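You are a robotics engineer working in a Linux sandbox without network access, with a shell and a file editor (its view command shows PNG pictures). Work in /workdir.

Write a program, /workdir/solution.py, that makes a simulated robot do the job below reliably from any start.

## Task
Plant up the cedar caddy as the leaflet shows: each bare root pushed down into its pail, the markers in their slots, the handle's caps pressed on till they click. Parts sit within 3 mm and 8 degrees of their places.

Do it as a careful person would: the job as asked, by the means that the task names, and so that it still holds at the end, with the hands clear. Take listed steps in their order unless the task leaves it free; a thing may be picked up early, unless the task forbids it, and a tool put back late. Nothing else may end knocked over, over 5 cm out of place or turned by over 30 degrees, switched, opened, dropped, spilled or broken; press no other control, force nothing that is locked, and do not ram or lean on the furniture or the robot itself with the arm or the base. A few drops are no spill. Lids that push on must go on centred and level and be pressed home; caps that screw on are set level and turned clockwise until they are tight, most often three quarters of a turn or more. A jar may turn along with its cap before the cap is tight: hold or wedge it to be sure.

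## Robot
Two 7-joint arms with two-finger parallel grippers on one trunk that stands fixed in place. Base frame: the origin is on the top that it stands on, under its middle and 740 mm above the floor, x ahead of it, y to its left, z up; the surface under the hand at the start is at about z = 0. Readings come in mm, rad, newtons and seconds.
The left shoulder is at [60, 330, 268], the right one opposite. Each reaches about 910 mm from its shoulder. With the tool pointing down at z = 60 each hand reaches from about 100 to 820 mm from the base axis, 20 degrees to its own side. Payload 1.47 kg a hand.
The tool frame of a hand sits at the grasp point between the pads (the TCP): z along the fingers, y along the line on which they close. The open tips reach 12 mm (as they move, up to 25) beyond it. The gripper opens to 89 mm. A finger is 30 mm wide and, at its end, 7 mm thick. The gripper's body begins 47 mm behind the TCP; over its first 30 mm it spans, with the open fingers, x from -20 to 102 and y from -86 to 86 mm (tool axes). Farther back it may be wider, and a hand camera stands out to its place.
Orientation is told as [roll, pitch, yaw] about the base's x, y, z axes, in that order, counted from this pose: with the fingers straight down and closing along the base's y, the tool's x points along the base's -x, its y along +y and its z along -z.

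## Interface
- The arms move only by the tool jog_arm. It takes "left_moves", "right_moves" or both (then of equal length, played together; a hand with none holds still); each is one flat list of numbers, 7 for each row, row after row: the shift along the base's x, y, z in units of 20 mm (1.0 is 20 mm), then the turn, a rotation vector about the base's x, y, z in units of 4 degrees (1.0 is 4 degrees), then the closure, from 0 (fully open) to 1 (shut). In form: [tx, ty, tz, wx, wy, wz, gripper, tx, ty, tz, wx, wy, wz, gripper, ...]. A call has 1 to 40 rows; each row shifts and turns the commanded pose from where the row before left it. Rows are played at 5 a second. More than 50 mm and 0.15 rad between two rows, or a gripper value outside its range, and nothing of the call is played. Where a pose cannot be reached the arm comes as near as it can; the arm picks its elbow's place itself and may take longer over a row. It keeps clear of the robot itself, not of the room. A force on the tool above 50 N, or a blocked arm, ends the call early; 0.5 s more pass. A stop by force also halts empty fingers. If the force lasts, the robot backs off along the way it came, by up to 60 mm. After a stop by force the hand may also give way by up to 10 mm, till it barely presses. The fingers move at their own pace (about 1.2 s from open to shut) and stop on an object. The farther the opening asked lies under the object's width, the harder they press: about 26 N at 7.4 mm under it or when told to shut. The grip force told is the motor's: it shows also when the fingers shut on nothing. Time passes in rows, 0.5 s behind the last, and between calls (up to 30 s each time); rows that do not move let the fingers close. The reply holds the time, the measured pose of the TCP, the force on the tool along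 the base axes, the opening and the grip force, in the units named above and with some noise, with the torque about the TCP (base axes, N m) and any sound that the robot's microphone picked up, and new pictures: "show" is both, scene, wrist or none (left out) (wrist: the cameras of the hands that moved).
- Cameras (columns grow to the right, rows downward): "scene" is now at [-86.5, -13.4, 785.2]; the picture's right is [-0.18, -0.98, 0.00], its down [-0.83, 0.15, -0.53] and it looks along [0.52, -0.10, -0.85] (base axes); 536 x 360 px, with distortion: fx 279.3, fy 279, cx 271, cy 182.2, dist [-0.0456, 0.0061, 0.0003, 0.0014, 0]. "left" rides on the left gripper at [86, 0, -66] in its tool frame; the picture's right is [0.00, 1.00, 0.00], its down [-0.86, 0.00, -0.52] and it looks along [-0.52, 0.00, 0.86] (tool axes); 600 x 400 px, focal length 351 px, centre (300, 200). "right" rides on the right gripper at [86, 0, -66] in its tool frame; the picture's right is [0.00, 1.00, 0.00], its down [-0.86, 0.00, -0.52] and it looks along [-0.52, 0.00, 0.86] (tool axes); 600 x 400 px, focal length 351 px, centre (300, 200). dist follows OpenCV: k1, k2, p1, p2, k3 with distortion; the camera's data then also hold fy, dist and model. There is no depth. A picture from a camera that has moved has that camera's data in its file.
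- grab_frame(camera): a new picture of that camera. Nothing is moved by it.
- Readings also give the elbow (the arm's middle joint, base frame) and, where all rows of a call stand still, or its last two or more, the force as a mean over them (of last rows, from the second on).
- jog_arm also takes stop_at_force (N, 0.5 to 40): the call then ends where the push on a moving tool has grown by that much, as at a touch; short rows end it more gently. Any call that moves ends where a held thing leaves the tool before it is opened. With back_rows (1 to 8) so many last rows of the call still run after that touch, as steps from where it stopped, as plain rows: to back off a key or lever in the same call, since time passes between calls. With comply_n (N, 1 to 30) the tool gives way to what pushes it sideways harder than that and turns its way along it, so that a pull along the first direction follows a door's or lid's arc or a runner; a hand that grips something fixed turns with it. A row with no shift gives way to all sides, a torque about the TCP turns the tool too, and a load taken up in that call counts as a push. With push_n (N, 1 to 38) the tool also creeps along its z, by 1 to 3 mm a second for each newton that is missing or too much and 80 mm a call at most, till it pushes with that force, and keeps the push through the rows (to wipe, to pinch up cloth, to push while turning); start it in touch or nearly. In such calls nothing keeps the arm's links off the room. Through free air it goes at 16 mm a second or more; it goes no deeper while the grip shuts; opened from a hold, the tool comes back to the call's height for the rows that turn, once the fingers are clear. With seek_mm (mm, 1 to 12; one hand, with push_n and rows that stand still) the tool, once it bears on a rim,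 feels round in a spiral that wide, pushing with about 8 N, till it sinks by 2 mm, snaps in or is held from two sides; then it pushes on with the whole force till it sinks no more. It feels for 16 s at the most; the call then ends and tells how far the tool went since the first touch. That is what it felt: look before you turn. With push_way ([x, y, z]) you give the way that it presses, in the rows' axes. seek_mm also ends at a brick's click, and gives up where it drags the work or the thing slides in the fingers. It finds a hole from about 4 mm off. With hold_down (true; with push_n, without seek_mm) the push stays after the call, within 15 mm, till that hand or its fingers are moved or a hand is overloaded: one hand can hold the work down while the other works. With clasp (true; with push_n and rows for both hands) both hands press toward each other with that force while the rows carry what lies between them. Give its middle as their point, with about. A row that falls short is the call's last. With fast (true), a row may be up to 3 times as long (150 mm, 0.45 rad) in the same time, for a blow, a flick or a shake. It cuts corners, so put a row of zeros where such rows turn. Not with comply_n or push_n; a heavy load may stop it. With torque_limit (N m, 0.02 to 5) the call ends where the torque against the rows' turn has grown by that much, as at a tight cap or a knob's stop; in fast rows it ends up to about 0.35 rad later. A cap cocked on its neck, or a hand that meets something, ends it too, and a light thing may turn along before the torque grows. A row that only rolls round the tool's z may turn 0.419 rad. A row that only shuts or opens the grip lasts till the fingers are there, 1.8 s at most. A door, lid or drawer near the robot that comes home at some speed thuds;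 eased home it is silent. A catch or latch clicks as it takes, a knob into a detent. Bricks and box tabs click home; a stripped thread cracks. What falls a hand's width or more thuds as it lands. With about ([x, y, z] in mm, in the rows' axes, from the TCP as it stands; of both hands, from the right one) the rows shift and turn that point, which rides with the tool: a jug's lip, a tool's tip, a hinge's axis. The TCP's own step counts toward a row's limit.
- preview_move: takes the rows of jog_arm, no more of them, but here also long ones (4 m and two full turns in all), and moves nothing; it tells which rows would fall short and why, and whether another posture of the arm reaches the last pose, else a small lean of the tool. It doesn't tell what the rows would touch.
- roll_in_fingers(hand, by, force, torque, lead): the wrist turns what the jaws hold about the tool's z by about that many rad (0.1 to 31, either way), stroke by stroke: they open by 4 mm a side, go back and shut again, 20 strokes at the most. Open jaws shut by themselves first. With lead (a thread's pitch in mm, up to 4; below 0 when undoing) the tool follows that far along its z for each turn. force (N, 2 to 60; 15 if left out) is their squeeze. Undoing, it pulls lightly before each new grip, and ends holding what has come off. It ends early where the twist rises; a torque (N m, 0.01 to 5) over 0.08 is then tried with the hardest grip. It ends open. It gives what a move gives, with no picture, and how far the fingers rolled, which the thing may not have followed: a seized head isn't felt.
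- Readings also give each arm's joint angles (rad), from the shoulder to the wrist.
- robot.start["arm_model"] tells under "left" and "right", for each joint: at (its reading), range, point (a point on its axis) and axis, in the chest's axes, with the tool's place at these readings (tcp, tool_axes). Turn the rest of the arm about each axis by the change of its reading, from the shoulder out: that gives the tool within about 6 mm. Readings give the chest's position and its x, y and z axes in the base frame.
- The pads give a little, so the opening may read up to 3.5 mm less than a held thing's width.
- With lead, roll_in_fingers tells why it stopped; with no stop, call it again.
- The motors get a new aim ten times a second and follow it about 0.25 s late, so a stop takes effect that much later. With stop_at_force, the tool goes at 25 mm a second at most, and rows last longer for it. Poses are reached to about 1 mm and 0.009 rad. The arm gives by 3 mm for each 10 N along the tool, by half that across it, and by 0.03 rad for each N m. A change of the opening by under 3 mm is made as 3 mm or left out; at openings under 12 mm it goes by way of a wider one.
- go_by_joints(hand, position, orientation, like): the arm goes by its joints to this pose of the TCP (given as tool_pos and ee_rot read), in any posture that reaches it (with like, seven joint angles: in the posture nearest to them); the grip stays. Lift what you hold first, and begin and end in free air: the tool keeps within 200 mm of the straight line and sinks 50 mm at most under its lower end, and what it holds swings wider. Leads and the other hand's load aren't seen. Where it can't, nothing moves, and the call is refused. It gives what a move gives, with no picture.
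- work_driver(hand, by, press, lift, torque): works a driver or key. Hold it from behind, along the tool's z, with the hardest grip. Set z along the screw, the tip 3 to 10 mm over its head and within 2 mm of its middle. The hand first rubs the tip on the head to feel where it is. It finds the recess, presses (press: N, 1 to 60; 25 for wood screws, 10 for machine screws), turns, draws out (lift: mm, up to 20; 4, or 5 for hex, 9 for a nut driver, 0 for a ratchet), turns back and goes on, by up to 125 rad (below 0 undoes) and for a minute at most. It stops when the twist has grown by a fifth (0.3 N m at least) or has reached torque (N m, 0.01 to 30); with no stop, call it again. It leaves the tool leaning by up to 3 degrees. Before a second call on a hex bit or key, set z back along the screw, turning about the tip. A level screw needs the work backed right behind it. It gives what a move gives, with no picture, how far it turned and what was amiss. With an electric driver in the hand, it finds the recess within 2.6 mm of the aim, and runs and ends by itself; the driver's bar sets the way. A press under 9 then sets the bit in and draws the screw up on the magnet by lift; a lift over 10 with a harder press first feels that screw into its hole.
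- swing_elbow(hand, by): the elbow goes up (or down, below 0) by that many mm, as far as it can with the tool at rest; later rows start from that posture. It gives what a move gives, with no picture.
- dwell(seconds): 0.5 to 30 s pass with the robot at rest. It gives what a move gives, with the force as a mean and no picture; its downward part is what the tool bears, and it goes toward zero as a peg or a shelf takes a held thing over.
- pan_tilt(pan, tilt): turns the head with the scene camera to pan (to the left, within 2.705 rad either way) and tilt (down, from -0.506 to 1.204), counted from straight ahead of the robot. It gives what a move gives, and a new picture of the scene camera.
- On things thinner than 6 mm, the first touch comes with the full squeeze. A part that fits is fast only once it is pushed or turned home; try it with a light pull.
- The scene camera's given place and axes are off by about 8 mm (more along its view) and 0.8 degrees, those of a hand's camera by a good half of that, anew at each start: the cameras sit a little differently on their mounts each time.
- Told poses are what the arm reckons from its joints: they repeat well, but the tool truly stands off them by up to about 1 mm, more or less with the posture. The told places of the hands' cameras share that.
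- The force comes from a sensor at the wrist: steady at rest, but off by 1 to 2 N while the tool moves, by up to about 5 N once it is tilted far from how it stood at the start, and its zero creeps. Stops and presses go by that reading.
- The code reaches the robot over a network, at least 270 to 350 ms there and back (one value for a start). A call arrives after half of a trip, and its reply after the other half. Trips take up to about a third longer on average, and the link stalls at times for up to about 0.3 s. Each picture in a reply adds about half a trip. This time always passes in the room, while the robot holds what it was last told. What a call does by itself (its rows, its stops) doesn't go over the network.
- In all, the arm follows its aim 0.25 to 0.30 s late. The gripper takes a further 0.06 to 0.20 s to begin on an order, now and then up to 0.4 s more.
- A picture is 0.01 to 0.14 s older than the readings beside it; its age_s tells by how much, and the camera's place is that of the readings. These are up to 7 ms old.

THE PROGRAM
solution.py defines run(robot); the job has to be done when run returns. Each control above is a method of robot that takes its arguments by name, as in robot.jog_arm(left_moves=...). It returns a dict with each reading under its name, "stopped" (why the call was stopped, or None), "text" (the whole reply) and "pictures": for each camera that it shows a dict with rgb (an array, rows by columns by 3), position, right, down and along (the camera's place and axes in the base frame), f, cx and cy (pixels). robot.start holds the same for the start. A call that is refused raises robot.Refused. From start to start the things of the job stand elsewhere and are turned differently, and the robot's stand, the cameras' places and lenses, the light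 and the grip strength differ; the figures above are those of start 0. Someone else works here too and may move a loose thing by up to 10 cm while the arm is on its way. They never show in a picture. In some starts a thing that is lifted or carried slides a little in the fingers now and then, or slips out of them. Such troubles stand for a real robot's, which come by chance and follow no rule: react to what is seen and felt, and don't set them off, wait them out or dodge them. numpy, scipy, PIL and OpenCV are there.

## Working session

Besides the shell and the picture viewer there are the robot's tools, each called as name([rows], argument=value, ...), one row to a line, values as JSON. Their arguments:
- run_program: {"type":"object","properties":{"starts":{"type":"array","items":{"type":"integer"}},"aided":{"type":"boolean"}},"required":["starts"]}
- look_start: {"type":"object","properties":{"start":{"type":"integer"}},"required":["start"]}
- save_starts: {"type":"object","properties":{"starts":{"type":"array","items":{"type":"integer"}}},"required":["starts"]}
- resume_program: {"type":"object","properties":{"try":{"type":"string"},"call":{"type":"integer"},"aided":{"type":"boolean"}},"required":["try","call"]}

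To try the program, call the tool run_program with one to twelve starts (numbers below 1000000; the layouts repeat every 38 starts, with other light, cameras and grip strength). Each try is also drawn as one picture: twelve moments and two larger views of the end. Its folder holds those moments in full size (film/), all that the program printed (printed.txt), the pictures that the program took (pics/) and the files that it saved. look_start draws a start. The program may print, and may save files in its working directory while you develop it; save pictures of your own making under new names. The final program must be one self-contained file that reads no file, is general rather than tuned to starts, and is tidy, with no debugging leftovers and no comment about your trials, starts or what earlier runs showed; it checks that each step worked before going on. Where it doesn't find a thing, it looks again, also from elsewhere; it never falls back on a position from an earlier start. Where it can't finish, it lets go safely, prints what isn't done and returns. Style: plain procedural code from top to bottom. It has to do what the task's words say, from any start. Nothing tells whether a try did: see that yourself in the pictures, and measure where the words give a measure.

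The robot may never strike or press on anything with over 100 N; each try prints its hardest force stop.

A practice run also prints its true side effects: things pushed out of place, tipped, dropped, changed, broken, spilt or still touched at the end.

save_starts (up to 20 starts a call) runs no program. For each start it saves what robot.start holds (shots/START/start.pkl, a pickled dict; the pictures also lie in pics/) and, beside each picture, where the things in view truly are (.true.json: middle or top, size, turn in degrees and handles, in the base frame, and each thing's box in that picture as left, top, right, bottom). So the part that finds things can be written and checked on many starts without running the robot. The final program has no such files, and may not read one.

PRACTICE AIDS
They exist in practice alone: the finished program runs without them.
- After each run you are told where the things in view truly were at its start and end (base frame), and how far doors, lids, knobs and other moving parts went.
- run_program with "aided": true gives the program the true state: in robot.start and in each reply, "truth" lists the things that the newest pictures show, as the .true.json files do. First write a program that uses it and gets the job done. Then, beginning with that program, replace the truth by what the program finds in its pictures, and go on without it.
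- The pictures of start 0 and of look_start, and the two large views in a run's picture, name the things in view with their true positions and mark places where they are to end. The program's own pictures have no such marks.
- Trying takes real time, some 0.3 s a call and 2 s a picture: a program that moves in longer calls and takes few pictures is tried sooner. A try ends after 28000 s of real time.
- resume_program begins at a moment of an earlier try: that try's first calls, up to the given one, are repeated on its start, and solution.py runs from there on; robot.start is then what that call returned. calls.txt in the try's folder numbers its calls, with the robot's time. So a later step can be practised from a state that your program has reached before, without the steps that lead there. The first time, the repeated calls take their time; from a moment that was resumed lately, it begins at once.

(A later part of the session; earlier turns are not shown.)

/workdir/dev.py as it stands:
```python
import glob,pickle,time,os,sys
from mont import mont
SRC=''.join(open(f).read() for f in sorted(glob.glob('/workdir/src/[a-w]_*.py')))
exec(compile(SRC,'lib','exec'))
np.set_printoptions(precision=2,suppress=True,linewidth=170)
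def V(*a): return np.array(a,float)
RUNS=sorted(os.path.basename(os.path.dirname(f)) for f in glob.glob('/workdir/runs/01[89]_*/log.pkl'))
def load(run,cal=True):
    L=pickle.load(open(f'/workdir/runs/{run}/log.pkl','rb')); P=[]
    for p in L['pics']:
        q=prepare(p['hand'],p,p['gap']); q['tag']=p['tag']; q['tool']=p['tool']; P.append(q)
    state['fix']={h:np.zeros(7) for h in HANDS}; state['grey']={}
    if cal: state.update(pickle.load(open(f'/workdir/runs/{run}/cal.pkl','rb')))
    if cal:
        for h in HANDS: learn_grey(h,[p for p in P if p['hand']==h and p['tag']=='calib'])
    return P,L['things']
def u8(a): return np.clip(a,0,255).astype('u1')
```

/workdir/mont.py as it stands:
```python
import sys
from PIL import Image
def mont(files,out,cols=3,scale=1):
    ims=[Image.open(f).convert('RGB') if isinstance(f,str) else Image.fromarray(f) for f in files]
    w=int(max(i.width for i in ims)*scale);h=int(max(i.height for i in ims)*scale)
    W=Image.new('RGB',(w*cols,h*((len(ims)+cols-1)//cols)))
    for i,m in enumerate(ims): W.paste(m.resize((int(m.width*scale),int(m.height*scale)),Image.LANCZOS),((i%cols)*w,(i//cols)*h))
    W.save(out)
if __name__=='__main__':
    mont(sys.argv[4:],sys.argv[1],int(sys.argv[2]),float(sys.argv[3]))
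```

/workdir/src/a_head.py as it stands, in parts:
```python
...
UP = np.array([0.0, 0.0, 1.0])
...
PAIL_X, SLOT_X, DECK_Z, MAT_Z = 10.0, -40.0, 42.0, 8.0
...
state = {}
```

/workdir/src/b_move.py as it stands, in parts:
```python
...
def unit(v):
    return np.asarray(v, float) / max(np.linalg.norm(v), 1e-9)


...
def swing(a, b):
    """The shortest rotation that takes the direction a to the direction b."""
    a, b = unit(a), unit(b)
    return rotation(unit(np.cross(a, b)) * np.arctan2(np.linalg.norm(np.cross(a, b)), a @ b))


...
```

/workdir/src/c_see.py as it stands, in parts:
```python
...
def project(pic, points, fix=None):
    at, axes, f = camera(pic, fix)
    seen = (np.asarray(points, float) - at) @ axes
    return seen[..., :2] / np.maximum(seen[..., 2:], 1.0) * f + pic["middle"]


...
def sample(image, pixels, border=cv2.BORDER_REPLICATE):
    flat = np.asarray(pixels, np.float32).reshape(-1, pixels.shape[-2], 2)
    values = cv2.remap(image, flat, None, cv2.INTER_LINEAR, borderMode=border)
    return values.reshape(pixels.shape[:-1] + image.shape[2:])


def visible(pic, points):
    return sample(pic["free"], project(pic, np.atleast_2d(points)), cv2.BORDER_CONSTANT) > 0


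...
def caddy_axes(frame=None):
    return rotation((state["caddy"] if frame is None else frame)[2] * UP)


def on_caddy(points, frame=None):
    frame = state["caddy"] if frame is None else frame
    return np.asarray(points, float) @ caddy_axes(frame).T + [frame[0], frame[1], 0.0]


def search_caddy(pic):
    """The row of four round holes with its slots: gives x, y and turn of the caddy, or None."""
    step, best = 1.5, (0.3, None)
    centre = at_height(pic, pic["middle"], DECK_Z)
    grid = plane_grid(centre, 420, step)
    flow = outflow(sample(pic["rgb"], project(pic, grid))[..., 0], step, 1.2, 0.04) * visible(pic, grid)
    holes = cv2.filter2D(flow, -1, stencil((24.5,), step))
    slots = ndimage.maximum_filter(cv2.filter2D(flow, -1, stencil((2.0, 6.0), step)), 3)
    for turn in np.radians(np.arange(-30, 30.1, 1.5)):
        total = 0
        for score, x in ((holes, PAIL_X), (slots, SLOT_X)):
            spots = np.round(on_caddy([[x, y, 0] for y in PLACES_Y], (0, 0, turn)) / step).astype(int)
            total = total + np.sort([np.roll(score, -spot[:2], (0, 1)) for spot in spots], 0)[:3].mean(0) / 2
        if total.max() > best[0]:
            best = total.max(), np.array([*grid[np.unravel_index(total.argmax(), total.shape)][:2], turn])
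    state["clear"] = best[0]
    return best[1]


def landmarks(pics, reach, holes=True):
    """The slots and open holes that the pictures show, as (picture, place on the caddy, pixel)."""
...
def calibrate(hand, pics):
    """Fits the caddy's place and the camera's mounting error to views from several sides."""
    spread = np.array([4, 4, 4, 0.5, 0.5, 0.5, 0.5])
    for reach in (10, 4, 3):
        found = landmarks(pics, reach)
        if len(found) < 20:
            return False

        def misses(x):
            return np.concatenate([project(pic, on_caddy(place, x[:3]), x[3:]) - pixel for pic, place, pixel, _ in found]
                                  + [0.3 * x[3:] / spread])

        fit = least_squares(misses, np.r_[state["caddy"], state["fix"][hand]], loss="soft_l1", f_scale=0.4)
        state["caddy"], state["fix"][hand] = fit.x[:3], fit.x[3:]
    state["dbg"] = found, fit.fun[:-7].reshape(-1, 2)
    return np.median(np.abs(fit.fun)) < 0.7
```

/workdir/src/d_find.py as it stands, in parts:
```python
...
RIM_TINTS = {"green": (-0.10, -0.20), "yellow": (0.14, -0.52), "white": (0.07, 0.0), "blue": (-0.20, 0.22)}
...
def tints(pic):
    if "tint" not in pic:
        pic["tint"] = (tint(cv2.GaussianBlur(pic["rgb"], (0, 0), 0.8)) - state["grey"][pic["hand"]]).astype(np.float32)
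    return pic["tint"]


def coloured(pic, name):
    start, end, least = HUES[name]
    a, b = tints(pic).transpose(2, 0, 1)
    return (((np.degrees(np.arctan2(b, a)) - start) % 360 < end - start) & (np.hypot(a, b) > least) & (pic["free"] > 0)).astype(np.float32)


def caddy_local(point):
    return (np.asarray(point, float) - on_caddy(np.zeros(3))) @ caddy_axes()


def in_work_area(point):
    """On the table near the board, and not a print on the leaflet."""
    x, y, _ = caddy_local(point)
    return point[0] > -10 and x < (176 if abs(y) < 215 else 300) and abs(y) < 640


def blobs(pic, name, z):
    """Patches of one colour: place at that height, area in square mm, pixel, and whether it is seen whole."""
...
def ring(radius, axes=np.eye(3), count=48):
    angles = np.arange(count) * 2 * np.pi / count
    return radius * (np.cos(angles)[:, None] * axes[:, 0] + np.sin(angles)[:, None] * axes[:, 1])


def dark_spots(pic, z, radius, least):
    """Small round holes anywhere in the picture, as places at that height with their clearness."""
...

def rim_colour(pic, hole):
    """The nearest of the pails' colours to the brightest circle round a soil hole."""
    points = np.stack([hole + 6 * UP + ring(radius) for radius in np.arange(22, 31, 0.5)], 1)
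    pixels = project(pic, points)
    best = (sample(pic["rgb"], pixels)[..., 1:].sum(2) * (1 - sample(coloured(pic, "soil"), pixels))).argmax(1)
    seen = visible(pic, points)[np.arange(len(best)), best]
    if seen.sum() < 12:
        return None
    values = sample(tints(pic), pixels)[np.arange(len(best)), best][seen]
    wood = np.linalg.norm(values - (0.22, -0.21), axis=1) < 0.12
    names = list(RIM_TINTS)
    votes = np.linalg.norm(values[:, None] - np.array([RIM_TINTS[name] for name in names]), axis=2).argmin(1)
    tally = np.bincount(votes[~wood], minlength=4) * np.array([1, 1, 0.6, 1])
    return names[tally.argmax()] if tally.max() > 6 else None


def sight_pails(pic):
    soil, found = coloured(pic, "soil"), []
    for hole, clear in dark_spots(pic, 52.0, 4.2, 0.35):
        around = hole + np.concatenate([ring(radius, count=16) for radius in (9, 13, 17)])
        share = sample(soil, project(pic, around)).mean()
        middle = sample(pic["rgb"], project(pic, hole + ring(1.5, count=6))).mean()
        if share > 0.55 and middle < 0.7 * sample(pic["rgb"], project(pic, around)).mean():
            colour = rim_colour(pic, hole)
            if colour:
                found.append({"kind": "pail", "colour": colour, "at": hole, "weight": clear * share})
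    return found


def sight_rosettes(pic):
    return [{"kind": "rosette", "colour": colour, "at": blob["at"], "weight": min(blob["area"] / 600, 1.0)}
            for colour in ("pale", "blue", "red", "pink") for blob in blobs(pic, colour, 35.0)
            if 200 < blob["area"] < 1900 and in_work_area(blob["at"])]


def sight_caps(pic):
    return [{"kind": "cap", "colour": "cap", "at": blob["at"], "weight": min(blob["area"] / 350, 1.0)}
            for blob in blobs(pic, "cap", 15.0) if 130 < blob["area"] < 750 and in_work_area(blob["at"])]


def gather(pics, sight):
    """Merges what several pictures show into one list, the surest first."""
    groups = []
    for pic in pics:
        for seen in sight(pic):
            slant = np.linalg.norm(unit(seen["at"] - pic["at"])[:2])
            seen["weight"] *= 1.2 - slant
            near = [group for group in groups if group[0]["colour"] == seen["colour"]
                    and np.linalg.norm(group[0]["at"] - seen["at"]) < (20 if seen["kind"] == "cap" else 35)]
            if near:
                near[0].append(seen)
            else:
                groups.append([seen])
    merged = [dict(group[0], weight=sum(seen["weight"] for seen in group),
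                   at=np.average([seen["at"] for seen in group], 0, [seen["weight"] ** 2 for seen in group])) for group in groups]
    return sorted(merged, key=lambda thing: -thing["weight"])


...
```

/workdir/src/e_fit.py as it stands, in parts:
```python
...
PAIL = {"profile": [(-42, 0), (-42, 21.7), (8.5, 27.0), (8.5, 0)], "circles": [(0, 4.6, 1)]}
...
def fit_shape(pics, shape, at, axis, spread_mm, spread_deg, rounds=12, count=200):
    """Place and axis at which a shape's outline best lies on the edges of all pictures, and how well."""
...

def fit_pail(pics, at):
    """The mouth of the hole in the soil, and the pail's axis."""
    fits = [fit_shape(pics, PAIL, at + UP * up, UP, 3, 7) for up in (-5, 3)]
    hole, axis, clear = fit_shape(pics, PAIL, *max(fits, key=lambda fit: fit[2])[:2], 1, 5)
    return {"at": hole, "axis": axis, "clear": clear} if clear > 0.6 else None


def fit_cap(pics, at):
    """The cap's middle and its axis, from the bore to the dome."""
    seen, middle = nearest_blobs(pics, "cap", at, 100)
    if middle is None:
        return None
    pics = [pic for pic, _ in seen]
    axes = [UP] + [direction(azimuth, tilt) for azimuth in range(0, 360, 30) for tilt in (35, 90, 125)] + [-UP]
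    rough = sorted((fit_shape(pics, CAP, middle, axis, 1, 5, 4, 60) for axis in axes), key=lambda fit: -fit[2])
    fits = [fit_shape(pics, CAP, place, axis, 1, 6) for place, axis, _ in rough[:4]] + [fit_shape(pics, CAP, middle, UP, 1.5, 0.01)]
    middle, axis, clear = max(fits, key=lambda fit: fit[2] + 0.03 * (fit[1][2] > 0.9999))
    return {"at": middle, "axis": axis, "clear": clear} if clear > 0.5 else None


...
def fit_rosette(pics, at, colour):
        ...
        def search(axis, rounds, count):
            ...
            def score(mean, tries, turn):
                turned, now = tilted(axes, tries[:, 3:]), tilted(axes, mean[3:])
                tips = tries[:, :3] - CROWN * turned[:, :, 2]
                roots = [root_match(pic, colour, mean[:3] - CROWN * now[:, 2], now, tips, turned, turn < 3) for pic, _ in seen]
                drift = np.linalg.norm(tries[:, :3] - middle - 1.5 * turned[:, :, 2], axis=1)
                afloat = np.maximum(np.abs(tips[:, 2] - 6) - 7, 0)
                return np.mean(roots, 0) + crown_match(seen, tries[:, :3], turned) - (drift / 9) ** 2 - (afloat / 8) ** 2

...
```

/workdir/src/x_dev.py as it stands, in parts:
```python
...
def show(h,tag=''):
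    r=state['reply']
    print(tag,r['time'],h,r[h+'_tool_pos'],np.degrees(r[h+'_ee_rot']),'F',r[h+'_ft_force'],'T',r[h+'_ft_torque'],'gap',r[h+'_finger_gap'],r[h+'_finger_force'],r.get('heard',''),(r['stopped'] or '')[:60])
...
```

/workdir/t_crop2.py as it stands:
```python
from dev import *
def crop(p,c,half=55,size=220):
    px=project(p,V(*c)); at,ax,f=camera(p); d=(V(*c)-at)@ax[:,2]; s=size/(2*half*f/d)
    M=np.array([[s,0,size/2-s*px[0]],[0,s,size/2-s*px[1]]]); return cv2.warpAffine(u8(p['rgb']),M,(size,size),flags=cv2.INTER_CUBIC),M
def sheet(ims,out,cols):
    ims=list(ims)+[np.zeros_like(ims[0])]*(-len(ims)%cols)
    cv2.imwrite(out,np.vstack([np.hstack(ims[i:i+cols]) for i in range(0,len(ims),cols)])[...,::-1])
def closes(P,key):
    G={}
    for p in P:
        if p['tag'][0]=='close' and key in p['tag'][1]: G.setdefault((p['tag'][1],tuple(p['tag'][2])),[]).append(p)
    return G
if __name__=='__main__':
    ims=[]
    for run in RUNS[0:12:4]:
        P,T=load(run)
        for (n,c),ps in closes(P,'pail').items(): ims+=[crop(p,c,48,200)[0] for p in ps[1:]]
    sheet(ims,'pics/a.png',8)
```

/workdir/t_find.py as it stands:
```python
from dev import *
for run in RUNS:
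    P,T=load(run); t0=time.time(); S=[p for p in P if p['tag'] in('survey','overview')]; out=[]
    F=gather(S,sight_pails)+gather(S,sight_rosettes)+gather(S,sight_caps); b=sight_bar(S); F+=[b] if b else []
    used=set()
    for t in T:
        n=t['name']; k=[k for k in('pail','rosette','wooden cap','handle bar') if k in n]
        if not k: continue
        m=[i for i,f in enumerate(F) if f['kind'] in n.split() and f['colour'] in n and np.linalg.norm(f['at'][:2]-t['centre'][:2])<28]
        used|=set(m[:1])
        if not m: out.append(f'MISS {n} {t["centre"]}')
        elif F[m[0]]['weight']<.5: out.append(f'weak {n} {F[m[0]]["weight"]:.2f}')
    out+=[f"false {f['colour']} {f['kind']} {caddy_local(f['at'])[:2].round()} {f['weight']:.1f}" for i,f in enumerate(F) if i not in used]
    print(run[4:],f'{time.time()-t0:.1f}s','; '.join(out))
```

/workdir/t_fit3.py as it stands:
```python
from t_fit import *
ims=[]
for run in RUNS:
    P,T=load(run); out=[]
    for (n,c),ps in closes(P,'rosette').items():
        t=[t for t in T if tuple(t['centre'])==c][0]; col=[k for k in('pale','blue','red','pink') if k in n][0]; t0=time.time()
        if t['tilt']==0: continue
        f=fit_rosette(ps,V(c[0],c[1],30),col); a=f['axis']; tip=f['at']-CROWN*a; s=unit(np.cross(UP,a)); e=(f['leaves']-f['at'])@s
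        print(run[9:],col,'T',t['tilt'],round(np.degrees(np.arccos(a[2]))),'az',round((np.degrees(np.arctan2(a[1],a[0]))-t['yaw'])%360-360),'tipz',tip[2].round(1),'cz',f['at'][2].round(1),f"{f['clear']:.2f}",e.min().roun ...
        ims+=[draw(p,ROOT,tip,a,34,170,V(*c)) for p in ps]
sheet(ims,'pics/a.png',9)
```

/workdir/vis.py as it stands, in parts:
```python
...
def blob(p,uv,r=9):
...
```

View /workdir/pics/a.png

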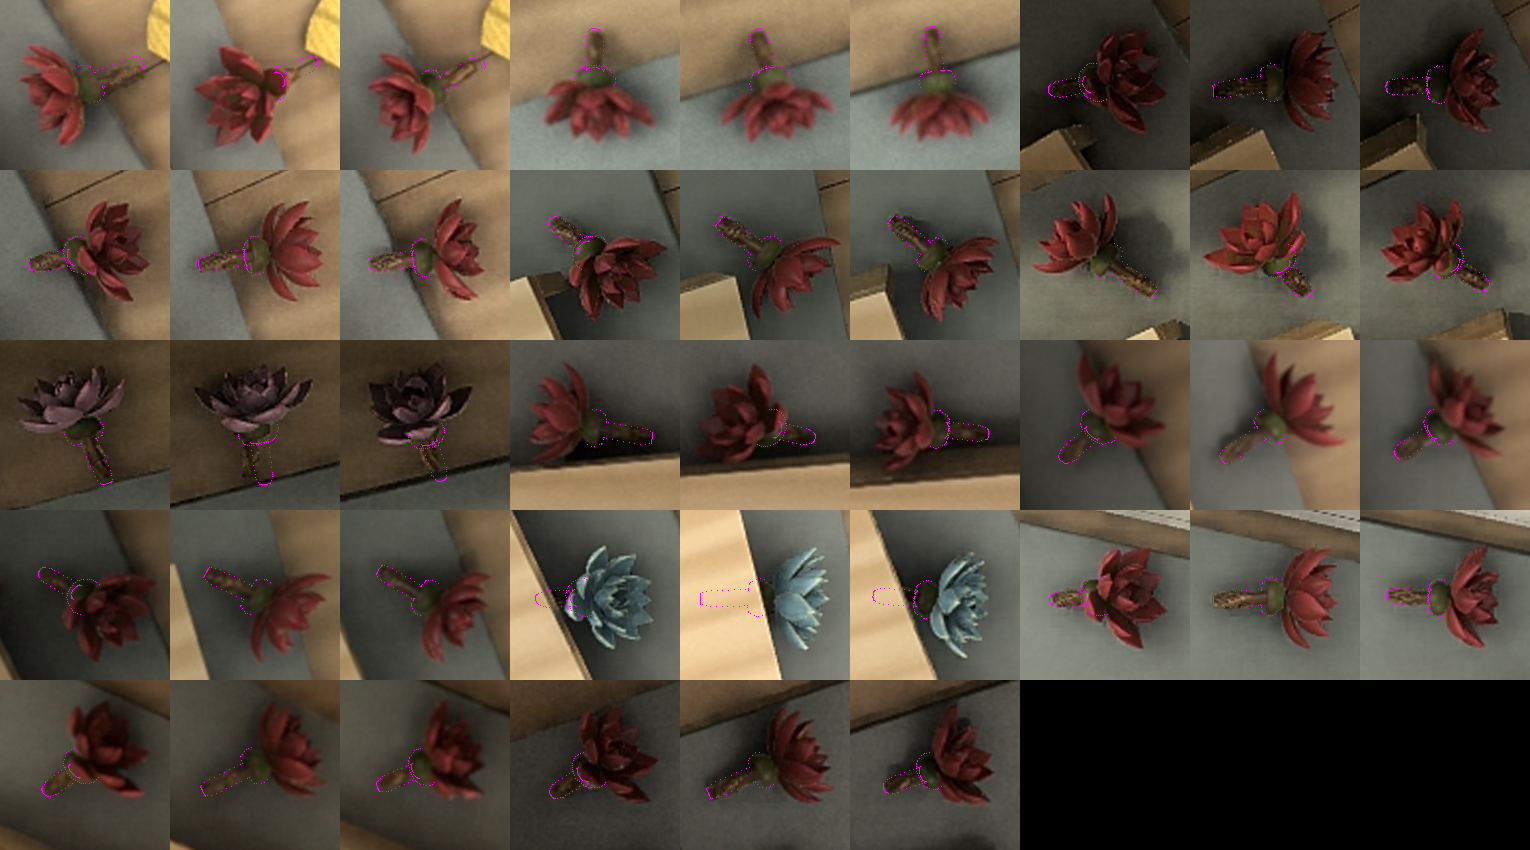

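```bash
cd /workdir; python - <<'E'
import re
s=open('src/e_fit.py').read()
s=s.replace("afloat = np.maximum(np.abs(tips[:, 2] - 6) - 7, 0)","afloat = tips[:, 2] - np.clip(tips[:, 2], ground(tips) + 1.5, np.maximum(ground(tips), ground(tips + 9 * turned[:, :, 2])) + 4.5)")
s=s.replace("(afloat / 8) ** 2","(afloat / 6) ** 2")
open('src/e_fit.py','w').write(s)
s=open('src/c_see.py').read()
s=s.replace('    state["clear"] = best[0]\n','').replace('    state["dbg"] = found, fit.fun[:-7].reshape(-1, 2)\n','')
s=s.replace('''def search_caddy''','''def caddy_local(points):
    return (np.asarray(points, float) - on_caddy(np.zeros(3))) @ caddy_axes()


def ground(points):
    """The height of the board or of the bare table under these points."""
    return MAT_Z * (np.abs(caddy_local(points)[..., :2]) < (165, 400)).all(-1)


def search_caddy''')
s+='''

def follow_caddy(pics):
    """The board may slide: sets its place anew from the slots and holes that these pictures show."""
    found = landmarks(pics, 4)
    if len(found) >= 4:
        def misses(frame):
            return np.concatenate([project(pic, on_caddy(place, frame)) - pixel for pic, place, pixel, _ in found]
                                  + [(frame - state["caddy"]) * (0.1, 0.1, 100)])

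        state["caddy"] = least_squares(misses, state["caddy"], loss="soft_l1", f_scale=0.4).x
'''
open('src/c_see.py','w').write(s)
s=open('src/d_find.py').read()
s=s.replace('''def caddy_local(point):
    return (np.asarray(point, float) - on_caddy(np.zeros(3))) @ caddy_axes()


''','')
s=s.replace('''    """On the table near the board, and not a print on the leaflet."""
    x, y, _ = caddy_local(point)
    return point[0] > -10 and x < (176 if abs(y) < 215 else 300) and abs(y) < 640
''','''    """On the table near the board, but neither on the caddy nor a print on the leaflet."""
    x, y, _ = caddy_local(point)
    return point[0] > -10 and x < (176 if abs(y) < 215 else 300) and abs(y) < 600 and not (abs(x) < 58 and abs(y) < 162)


def behind_others(pic, point):
    """Whether the line of sight to a point passes through a pail, a marker or the other hand."""
    others = [(thing["at"] - 16 * UP, 33) for thing in state["things"] if thing["kind"] == "pail"]
    others += [(thing["at"], 23) for thing in state["things"] if thing["kind"] == "marker"]
    way = unit(point - pic["at"])
    return any(np.linalg.norm(np.cross(middle - pic["at"], way)) < radius for middle, radius in others + [(pic["other"], 110)])
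''')
s=s.replace('''    for hole, clear in dark_spots(pic, 52.0, 4.2, 0.35):''','''    for hole, clear in dark_spots(pic, 48.0, 4.5, 0.35):''')
s=s.replace("hole + 6 * UP + ring(radius)","hole + 8 * UP + ring(radius)")
s=s.replace('''            if colour:
''','''            if colour and np.linalg.norm(np.cross(pic["other"] - pic["at"], unit(hole - pic["at"]))) > 110:
''')
s=s.replace('''< 1900 and in_work_area(blob["at"])]''','''< 1900 and in_work_area(blob["at"]) and not behind_others(pic, blob["at"])]''')
s=s.replace('''for blob in blobs(pic, "cap", 15.0) if 130 < blob["area"] < 750 and in_work_area(blob["at"])]''','''for blob in blobs(pic, "cap", 15.0)
            if 130 < blob["area"] < 750 and in_work_area(blob["at"]) and not behind_others(pic, blob["at"])]''')
open('src/d_find.py','w').write(s)
s=open('dev.py').read()
s=s.replace("q['tool']=p['tool'];","q['tool']=p['tool']; q['other']=V(230,600 if p['hand']=='right' else -600,390);").replace("state['grey']={}","state['grey']={}; state['things']=[]")
open('dev.py','w').write(s)
s=open('t_find.py').read()
s=s.replace("F=gather(S,sight_pails)+gather","F=gather(S,sight_pails); state['things']=[next(f for f in F if f['colour']==c) for c in RIM_TINTS]+[dict(kind='marker',at=on_caddy((110,y,58))) for y in (135,205,275,345)]; F+=gather")
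s=s.replace("if i not in used]","if i not in used and f['weight']>.25]").replace("in('survey','overview')","in('survey','overview','calib')").replace("<.5","<1")
open('t_find.py','w').write(s)
E
timeout 500 python -u t_find.py; python t_fit3.py | cut -c1-60 | head -8
```

```text
start2 8.2s weak small green pail 0.77; false green pail [-128.  588.] 0.5; false white pail [-73. 564.] 0.3
start32 6.4s 
start8 7.2s weak bare-root red rosette 0.78; false green pail [-65. 220.] 3.0; false white pail [-65. 228.] 0.3; false pale rosette [158. 244.] 0.7; false cap cap [157. 276.] 0.8
start10 7.3s false white pail [-80. 580.] 0.3; false white pail [ 27. 198.] 0.3; false green pail [-130.  580.] 0.3
start22 7.1s weak bare-root red rosette 0.68; false green pail [-130.  580.] 0.3
start24 7.6s weak handle bar 0.92; weak bare-root red rosette 0.83; false green pail [-87. 585.] 0.3; false green pail [-129.  586.] 0.3
start25 7.9s weak bare-root red rosette 0.82; weak bare-root pink rosette 0.57; false white pail [ 36. 309.] 0.4; false white pail [-32. 574.] 0.3
start26 6.8s weak small blue pail 0.71; false green pail [-51. 576.] 0.3
start29 7.4s weak bare-root red rosette 0.67; weak wooden cap 0.95
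start3 7.5s weak small green pail 0.40; weak bare-root red rosette 0.87; false white pail [-55. 579.] 0.9; false green pail [-127.  592.] 0.4; false pale rosette [-55. 392.] 1.9
start35 7.3s weak bare-root blue rosette 0.97; false yellow pail [ 40. 218.] 0.5; false green pail [-131.  582.] 0.3
start37 7.2s weak small green pail 0.90; false yellow pail [ 26. 223.] 0.6; false pale rosette [  16. -482.] 2.0
start7 7.1s weak bare-root red rosette 0.78; false white pail [-87. 579.] 0.4; false white pail [-125.  579.] 0.3
2 red T 56 63 az -59 tipz 4.8 cz 22.0 1.26 -20.2 17.5 0.8s
32 red T 56 60 az -60 tipz 3.7 cz 22.1 1.53 -15.7 17.8 0.8s
8 red T 69 73 az -67 tipz 12.6 cz 23.6 1.46 -15.6 17.4 0.7s
22 red T 81 82 az -80 tipz 11.6 cz 16.6 1.45 -14.9 17.4 0.8s
24 red T 69 73 az -68 tipz 11.8 cz 22.7 1.60 -15.0 17.8 0.8s
25 red T 69 75 az -67 tipz 11.9 cz 21.5 1.46 -16.4 16.8 0.8s
25 pink T 69 82 az -220 tipz 10.4 cz 15.5 1.19 -13.9 14.8 0.
26 red T 69 74 az -66 tipz 12.6 cz 23.1 1.37 -16.5 17.0 0.9s
```

```bash
cd /workdir; cat > t_fp.py <<'E'
from t_crop2 import *
ims=[]
for run,loc,z in (('018_start8',(-65,220),45),('019_start3',(-55,392),40),('019_start3',(-80,580),40),('019_start37',(16,-482),30),('018_start8',(158,260),40)):
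    P,T=load(run); c=on_caddy((*loc,z)); S=[p for p in P if p['tag'] in('survey','overview','calib') and visible(p,c).all()]
    S.sort(key=lambda p:np.linalg.norm(project(p,c)-(300,180))); ims+=[crop(p,c,90,240)[0] for p in (S*3)[:3]]
    print(run,[(t['name'],t['centre'],t['size']) for t in T if np.linalg.norm(V(*t['centre'])[:2]-c[:2])<70])
sheet(ims,'pics/a.png',6)
E
python t_fp.py
```

```text
018_start8 [('small yellow pail', [300.0, 30.0, 33.0], [55.0, 55.0, 50.0])]
019_start3 [('small green pail', [302.0, 321.0, 31.0], [55.0, 55.0, 50.0])]
019_start3 []
019_start37 []
018_start8 [('small green pail', [529.0, 73.0, 33.0], [55.0, 55.0, 50.0]), ('green marker', [475.0, 85.0, 40.0], [40.0, 3.0, 64.0])]
```

View /workdir/pics/a.png

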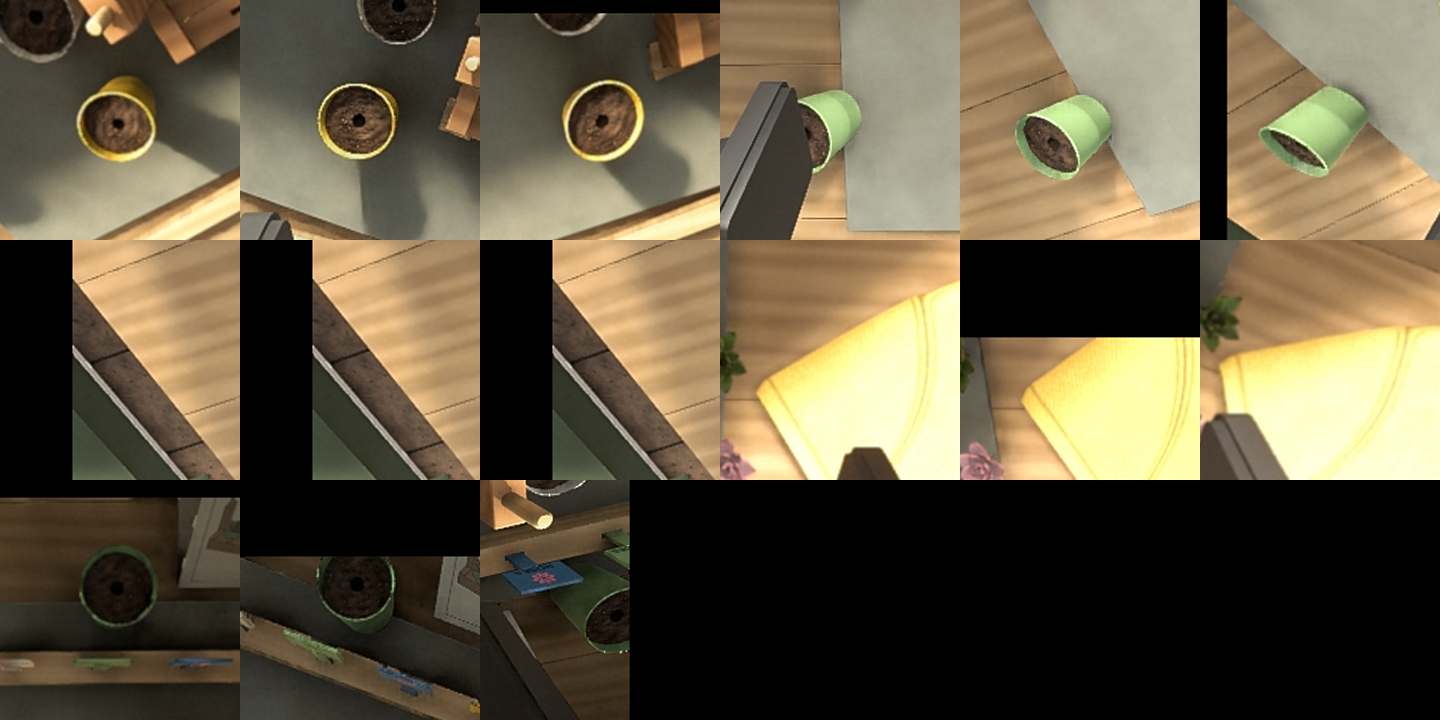

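```bash
cd /workdir; python - <<'E'
s=open('src/d_find.py').read()
a=s.index('def rim_colour'); b=s.index('def sight_rosettes')
s=s[:a]+'''def sight_pails(pic):
    soil, found = coloured(pic, "soil"), []
    for hole, clear in dark_spots(pic, 48.0, 4.5, 0.35):
        around = project(pic, hole + np.concatenate([ring(radius, count=16) for radius in (9, 13, 17)]))
        share = sample(soil, around).mean()
        if share > 0.5 and sample(pic["rgb"], project(pic, hole + ring(1.5, count=6))).mean() < 0.75 * sample(pic["rgb"], around).mean():
            found.append({"kind": "pail", "colour": None, "at": hole, "weight": clear * share})
    return found


'''+s[b:]
s=s.replace('''    return (((np.degrees(np.arctan2(b, a)) - start) % 360 < end - start) & (np.hypot(a, b) > least) & (pic["free"] > 0)).astype(np.float32)''','''    usable = (pic["free"] > 0) & (pic["rgb"][..., :2].min(2) < 240)
    return (((np.degrees(np.arctan2(b, a)) - start) % 360 < end - start) & (np.hypot(a, b) > least) & usable).astype(np.float32)''')
s=s.replace('''            seen["weight"] *= 1.2 - slant
''','''            seen.update(weight=seen["weight"] * (1.2 - slant), pic=pic)
''')
s=s.replace('''    merged = [dict(group[0], weight=sum(seen["weight"] for seen in group),
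                   at=''','''    merged = [dict(group[0], weight=sum(seen["weight"] for seen in group), pics=[seen["pic"] for seen in group], axis=UP,
                   at=''')
open('src/d_find.py','w').write(s)
s=open('src/e_fit.py').read()
a=s.index('def fit_pail'); b=s.index('def fit_cap')
s=s[:a]+'''def pail_tint(pics, hole, axis):
    """The colour of those parts of the inner and outer wall that face a camera and are not overexposed."""
    outward, values = ring(1.0, swing(UP, axis)), []
    for pic in pics:
        facing_camera = outward @ unit(pic["at"] - hole)
        points = np.concatenate([(hole + 5 * axis + 25.6 * outward)[facing_camera < -0.2], hole + 8.5 * axis + 26.2 * outward,
                                 (hole - 6 * axis + 25.5 * outward)[facing_camera > 0.3]])
        pixels = project(pic, points)
        values += list(sample(tints(pic), pixels)[visible(pic, points)[:len(points)] & (sample(pic["rgb"], pixels)[:, :2].min(1) < 235)])
    return np.median(values, 0) if len(values) > 10 else np.zeros(2)


def fit_pail(pics, at):
    """The mouth of the hole in the soil, the pail's axis and its colour."""
    fits = [fit_shape(pics, PAIL, at + UP * up, UP, 3, 7) for up in (-5, 3)]
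    hole, axis, clear = fit_shape(pics, PAIL, *max(fits, key=lambda fit: fit[2])[:2], 1, 5)
    seen = pail_tint(pics, hole, axis)
    colour = min(PAIL_TINTS, key=lambda name: np.linalg.norm(seen - PAIL_TINTS[name]))
    return {"kind": "pail", "colour": colour, "at": hole, "axis": axis, "clear": clear, "tint": seen} if clear > 0.55 else None


'''+s[b:]
open('src/e_fit.py','w').write(s)
E
sed -i 's/RIM_TINTS/PAIL_TINTS/' src/d_find.py
cat > t_find2.py <<'E'
from dev import *
R={}
for run in RUNS[int(sys.argv[1])::2]:
    P,T=load(run); t0=time.time(); S=[p for p in P if p['tag'] in('survey','overview','calib')]; out=[]
    for g in gather(S,sight_pails):
        if g['weight']<.15: continue
        f=fit_pail(g['pics'][:4],g['at']); t=[t for t in T if 'pail' in t['name'] and np.linalg.norm(V(*t['centre'])[:2]-g['at'][:2])<25]
        if t: out.append(f"{t[0]['name'][6:9]} w{g['weight']:.1f} "+(f"{f['clear']:.2f} {f['tint']} e{np.linalg.norm(f['at']-16.5*f['axis']-t[0]['centre']):.0f}" if f else 'NONE'))
        elif f: out.append(f"FALSE {f['clear']:.2f} w{g['weight']:.1f}")
    print(run[9:],*sorted(out),f'{time.time()-t0:.0f}s',sep=' | ')
E
export OMP_NUM_THREADS=1; python t_find2.py 0 > /tmp/p.txt & python t_find2.py 1; wait; cat /tmp/p.txt
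```

```text
32 | blu w2.1 0.68 [-0.22  0.27] e8 | gre w3.0 0.78 [-0.12 -0.26] e2 | whi w8.2 0.77 [0.05 0.01] e7 | yel w6.6 0.75 [ 0.18 -0.65] e1 | 4s
10 | blu w4.5 0.76 [-0.26  0.26] e2 | gre w1.2 0.89 [-0.13 -0.28] e2 | whi w0.3 NONE | whi w7.1 0.84 [ 0.05 -0.01] e3 | yel w6.0 0.87 [ 0.15 -0.66] e3 | 4s
24 | blu w2.8 0.86 [-0.26  0.27] e1 | gre w1.7 0.83 [-0.11 -0.25] e1 | whi w0.2 NONE | whi w9.5 0.81 [0.07 0.  ] e3 | yel w4.7 0.80 [ 0.2 -0.8] e1 | 4s
26 | blu w0.7 0.89 [-0.21  0.28] e1 | gre w2.2 0.68 [-0.11 -0.26] e1 | whi w0.5 0.70 [0.05 0.01] e5 | whi w7.9 0.71 [0.05 0.  ] e5 | yel w6.3 0.76 [ 0.19 -0.65] e2 | 4s
3 | blu w1.3 0.74 [-0.25  0.28] e1 | gre w0.4 0.89 [-0.1  -0.26] e1 | whi w0.6 NONE | whi w8.3 0.88 [ 0.06 -0.02] e9 | yel w6.5 0.83 [ 0.18 -0.65] e2 | 4s
37 | blu w1.9 0.80 [-0.26  0.27] e1 | gre w0.9 0.88 [-0.14 -0.29] e19 | whi w0.5 NONE | whi w3.7 NONE | yel w4.1 0.73 [ 0.18 -0.58] e2 | 4s
2 | blu w2.9 0.83 [-0.23  0.27] e3 | gre w0.8 0.70 [-0.11 -0.25] e2 | whi w0.3 0.89 [0.04 0.02] e9 | whi w8.1 0.74 [0.06 0.01] e2 | yel w5.6 0.80 [ 0.19 -0.73] e2 | 4s
8 | blu w1.7 0.80 [-0.24  0.29] e1 | gre w1.5 0.64 [-0.08 -0.32] e3 | whi w9.2 0.95 [ 0.13 -0.07] e21 | yel w6.2 0.87 [ 0.14 -0.54] e1 | 4s
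22 | blu w6.2 0.72 [-0.28  0.29] e4 | gre w2.8 0.65 [-0.12 -0.24] e1 | whi w1.1 0.85 [ 0.06 -0.  ] e2 | whi w13.5 0.90 [0.05 0.01] e4 | yel w5.6 0.77 [ 0.19 -0.79] e1 | 5s
25 | blu w3.3 0.85 [-0.3   0.31] e1 | gre w4.4 0.74 [-0.16 -0.23] e2 | whi w1.5 0.85 [0.04 0.02] e1 | whi w11.9 0.86 [0.03 0.03] e5 | yel w4.8 0.67 [ 0.21 -0.75] e1 | 4s
29 | blu w1.1 0.90 [-0.22  0.29] e1 | gre w2.9 0.71 [-0.13 -0.26] e3 | whi w1.1 0.66 [0.05 0.  ] e6 | whi w8.6 0.69 [0.05 0.  ] e11 | yel w5.8 0.73 [ 0.2  -0.68] e4 | 4s
35 | blu w3.7 0.65 [-0.24  0.27] e2 | gre w1.4 0.61 [-0.11 -0.26] e2 | whi w1.1 0.71 [ 0.07 -0.01] e1 | whi w6.7 0.81 [0.06 0.  ] e1 | yel w5.2 0.80 [ 0.19 -0.75] e2 | 5s
7 | blu w3.3 0.86 [-0.29  0.3 ] e2 | gre w1.7 0.86 [-0.12 -0.27] e1 | whi w0.5 0.84 [ 0.06 -0.01] e2 | whi w13.8 0.87 [ 0.05 -0.  ] e1 | yel w5.7 0.79 [ 0.21 -0.79] e2 | 4s
```

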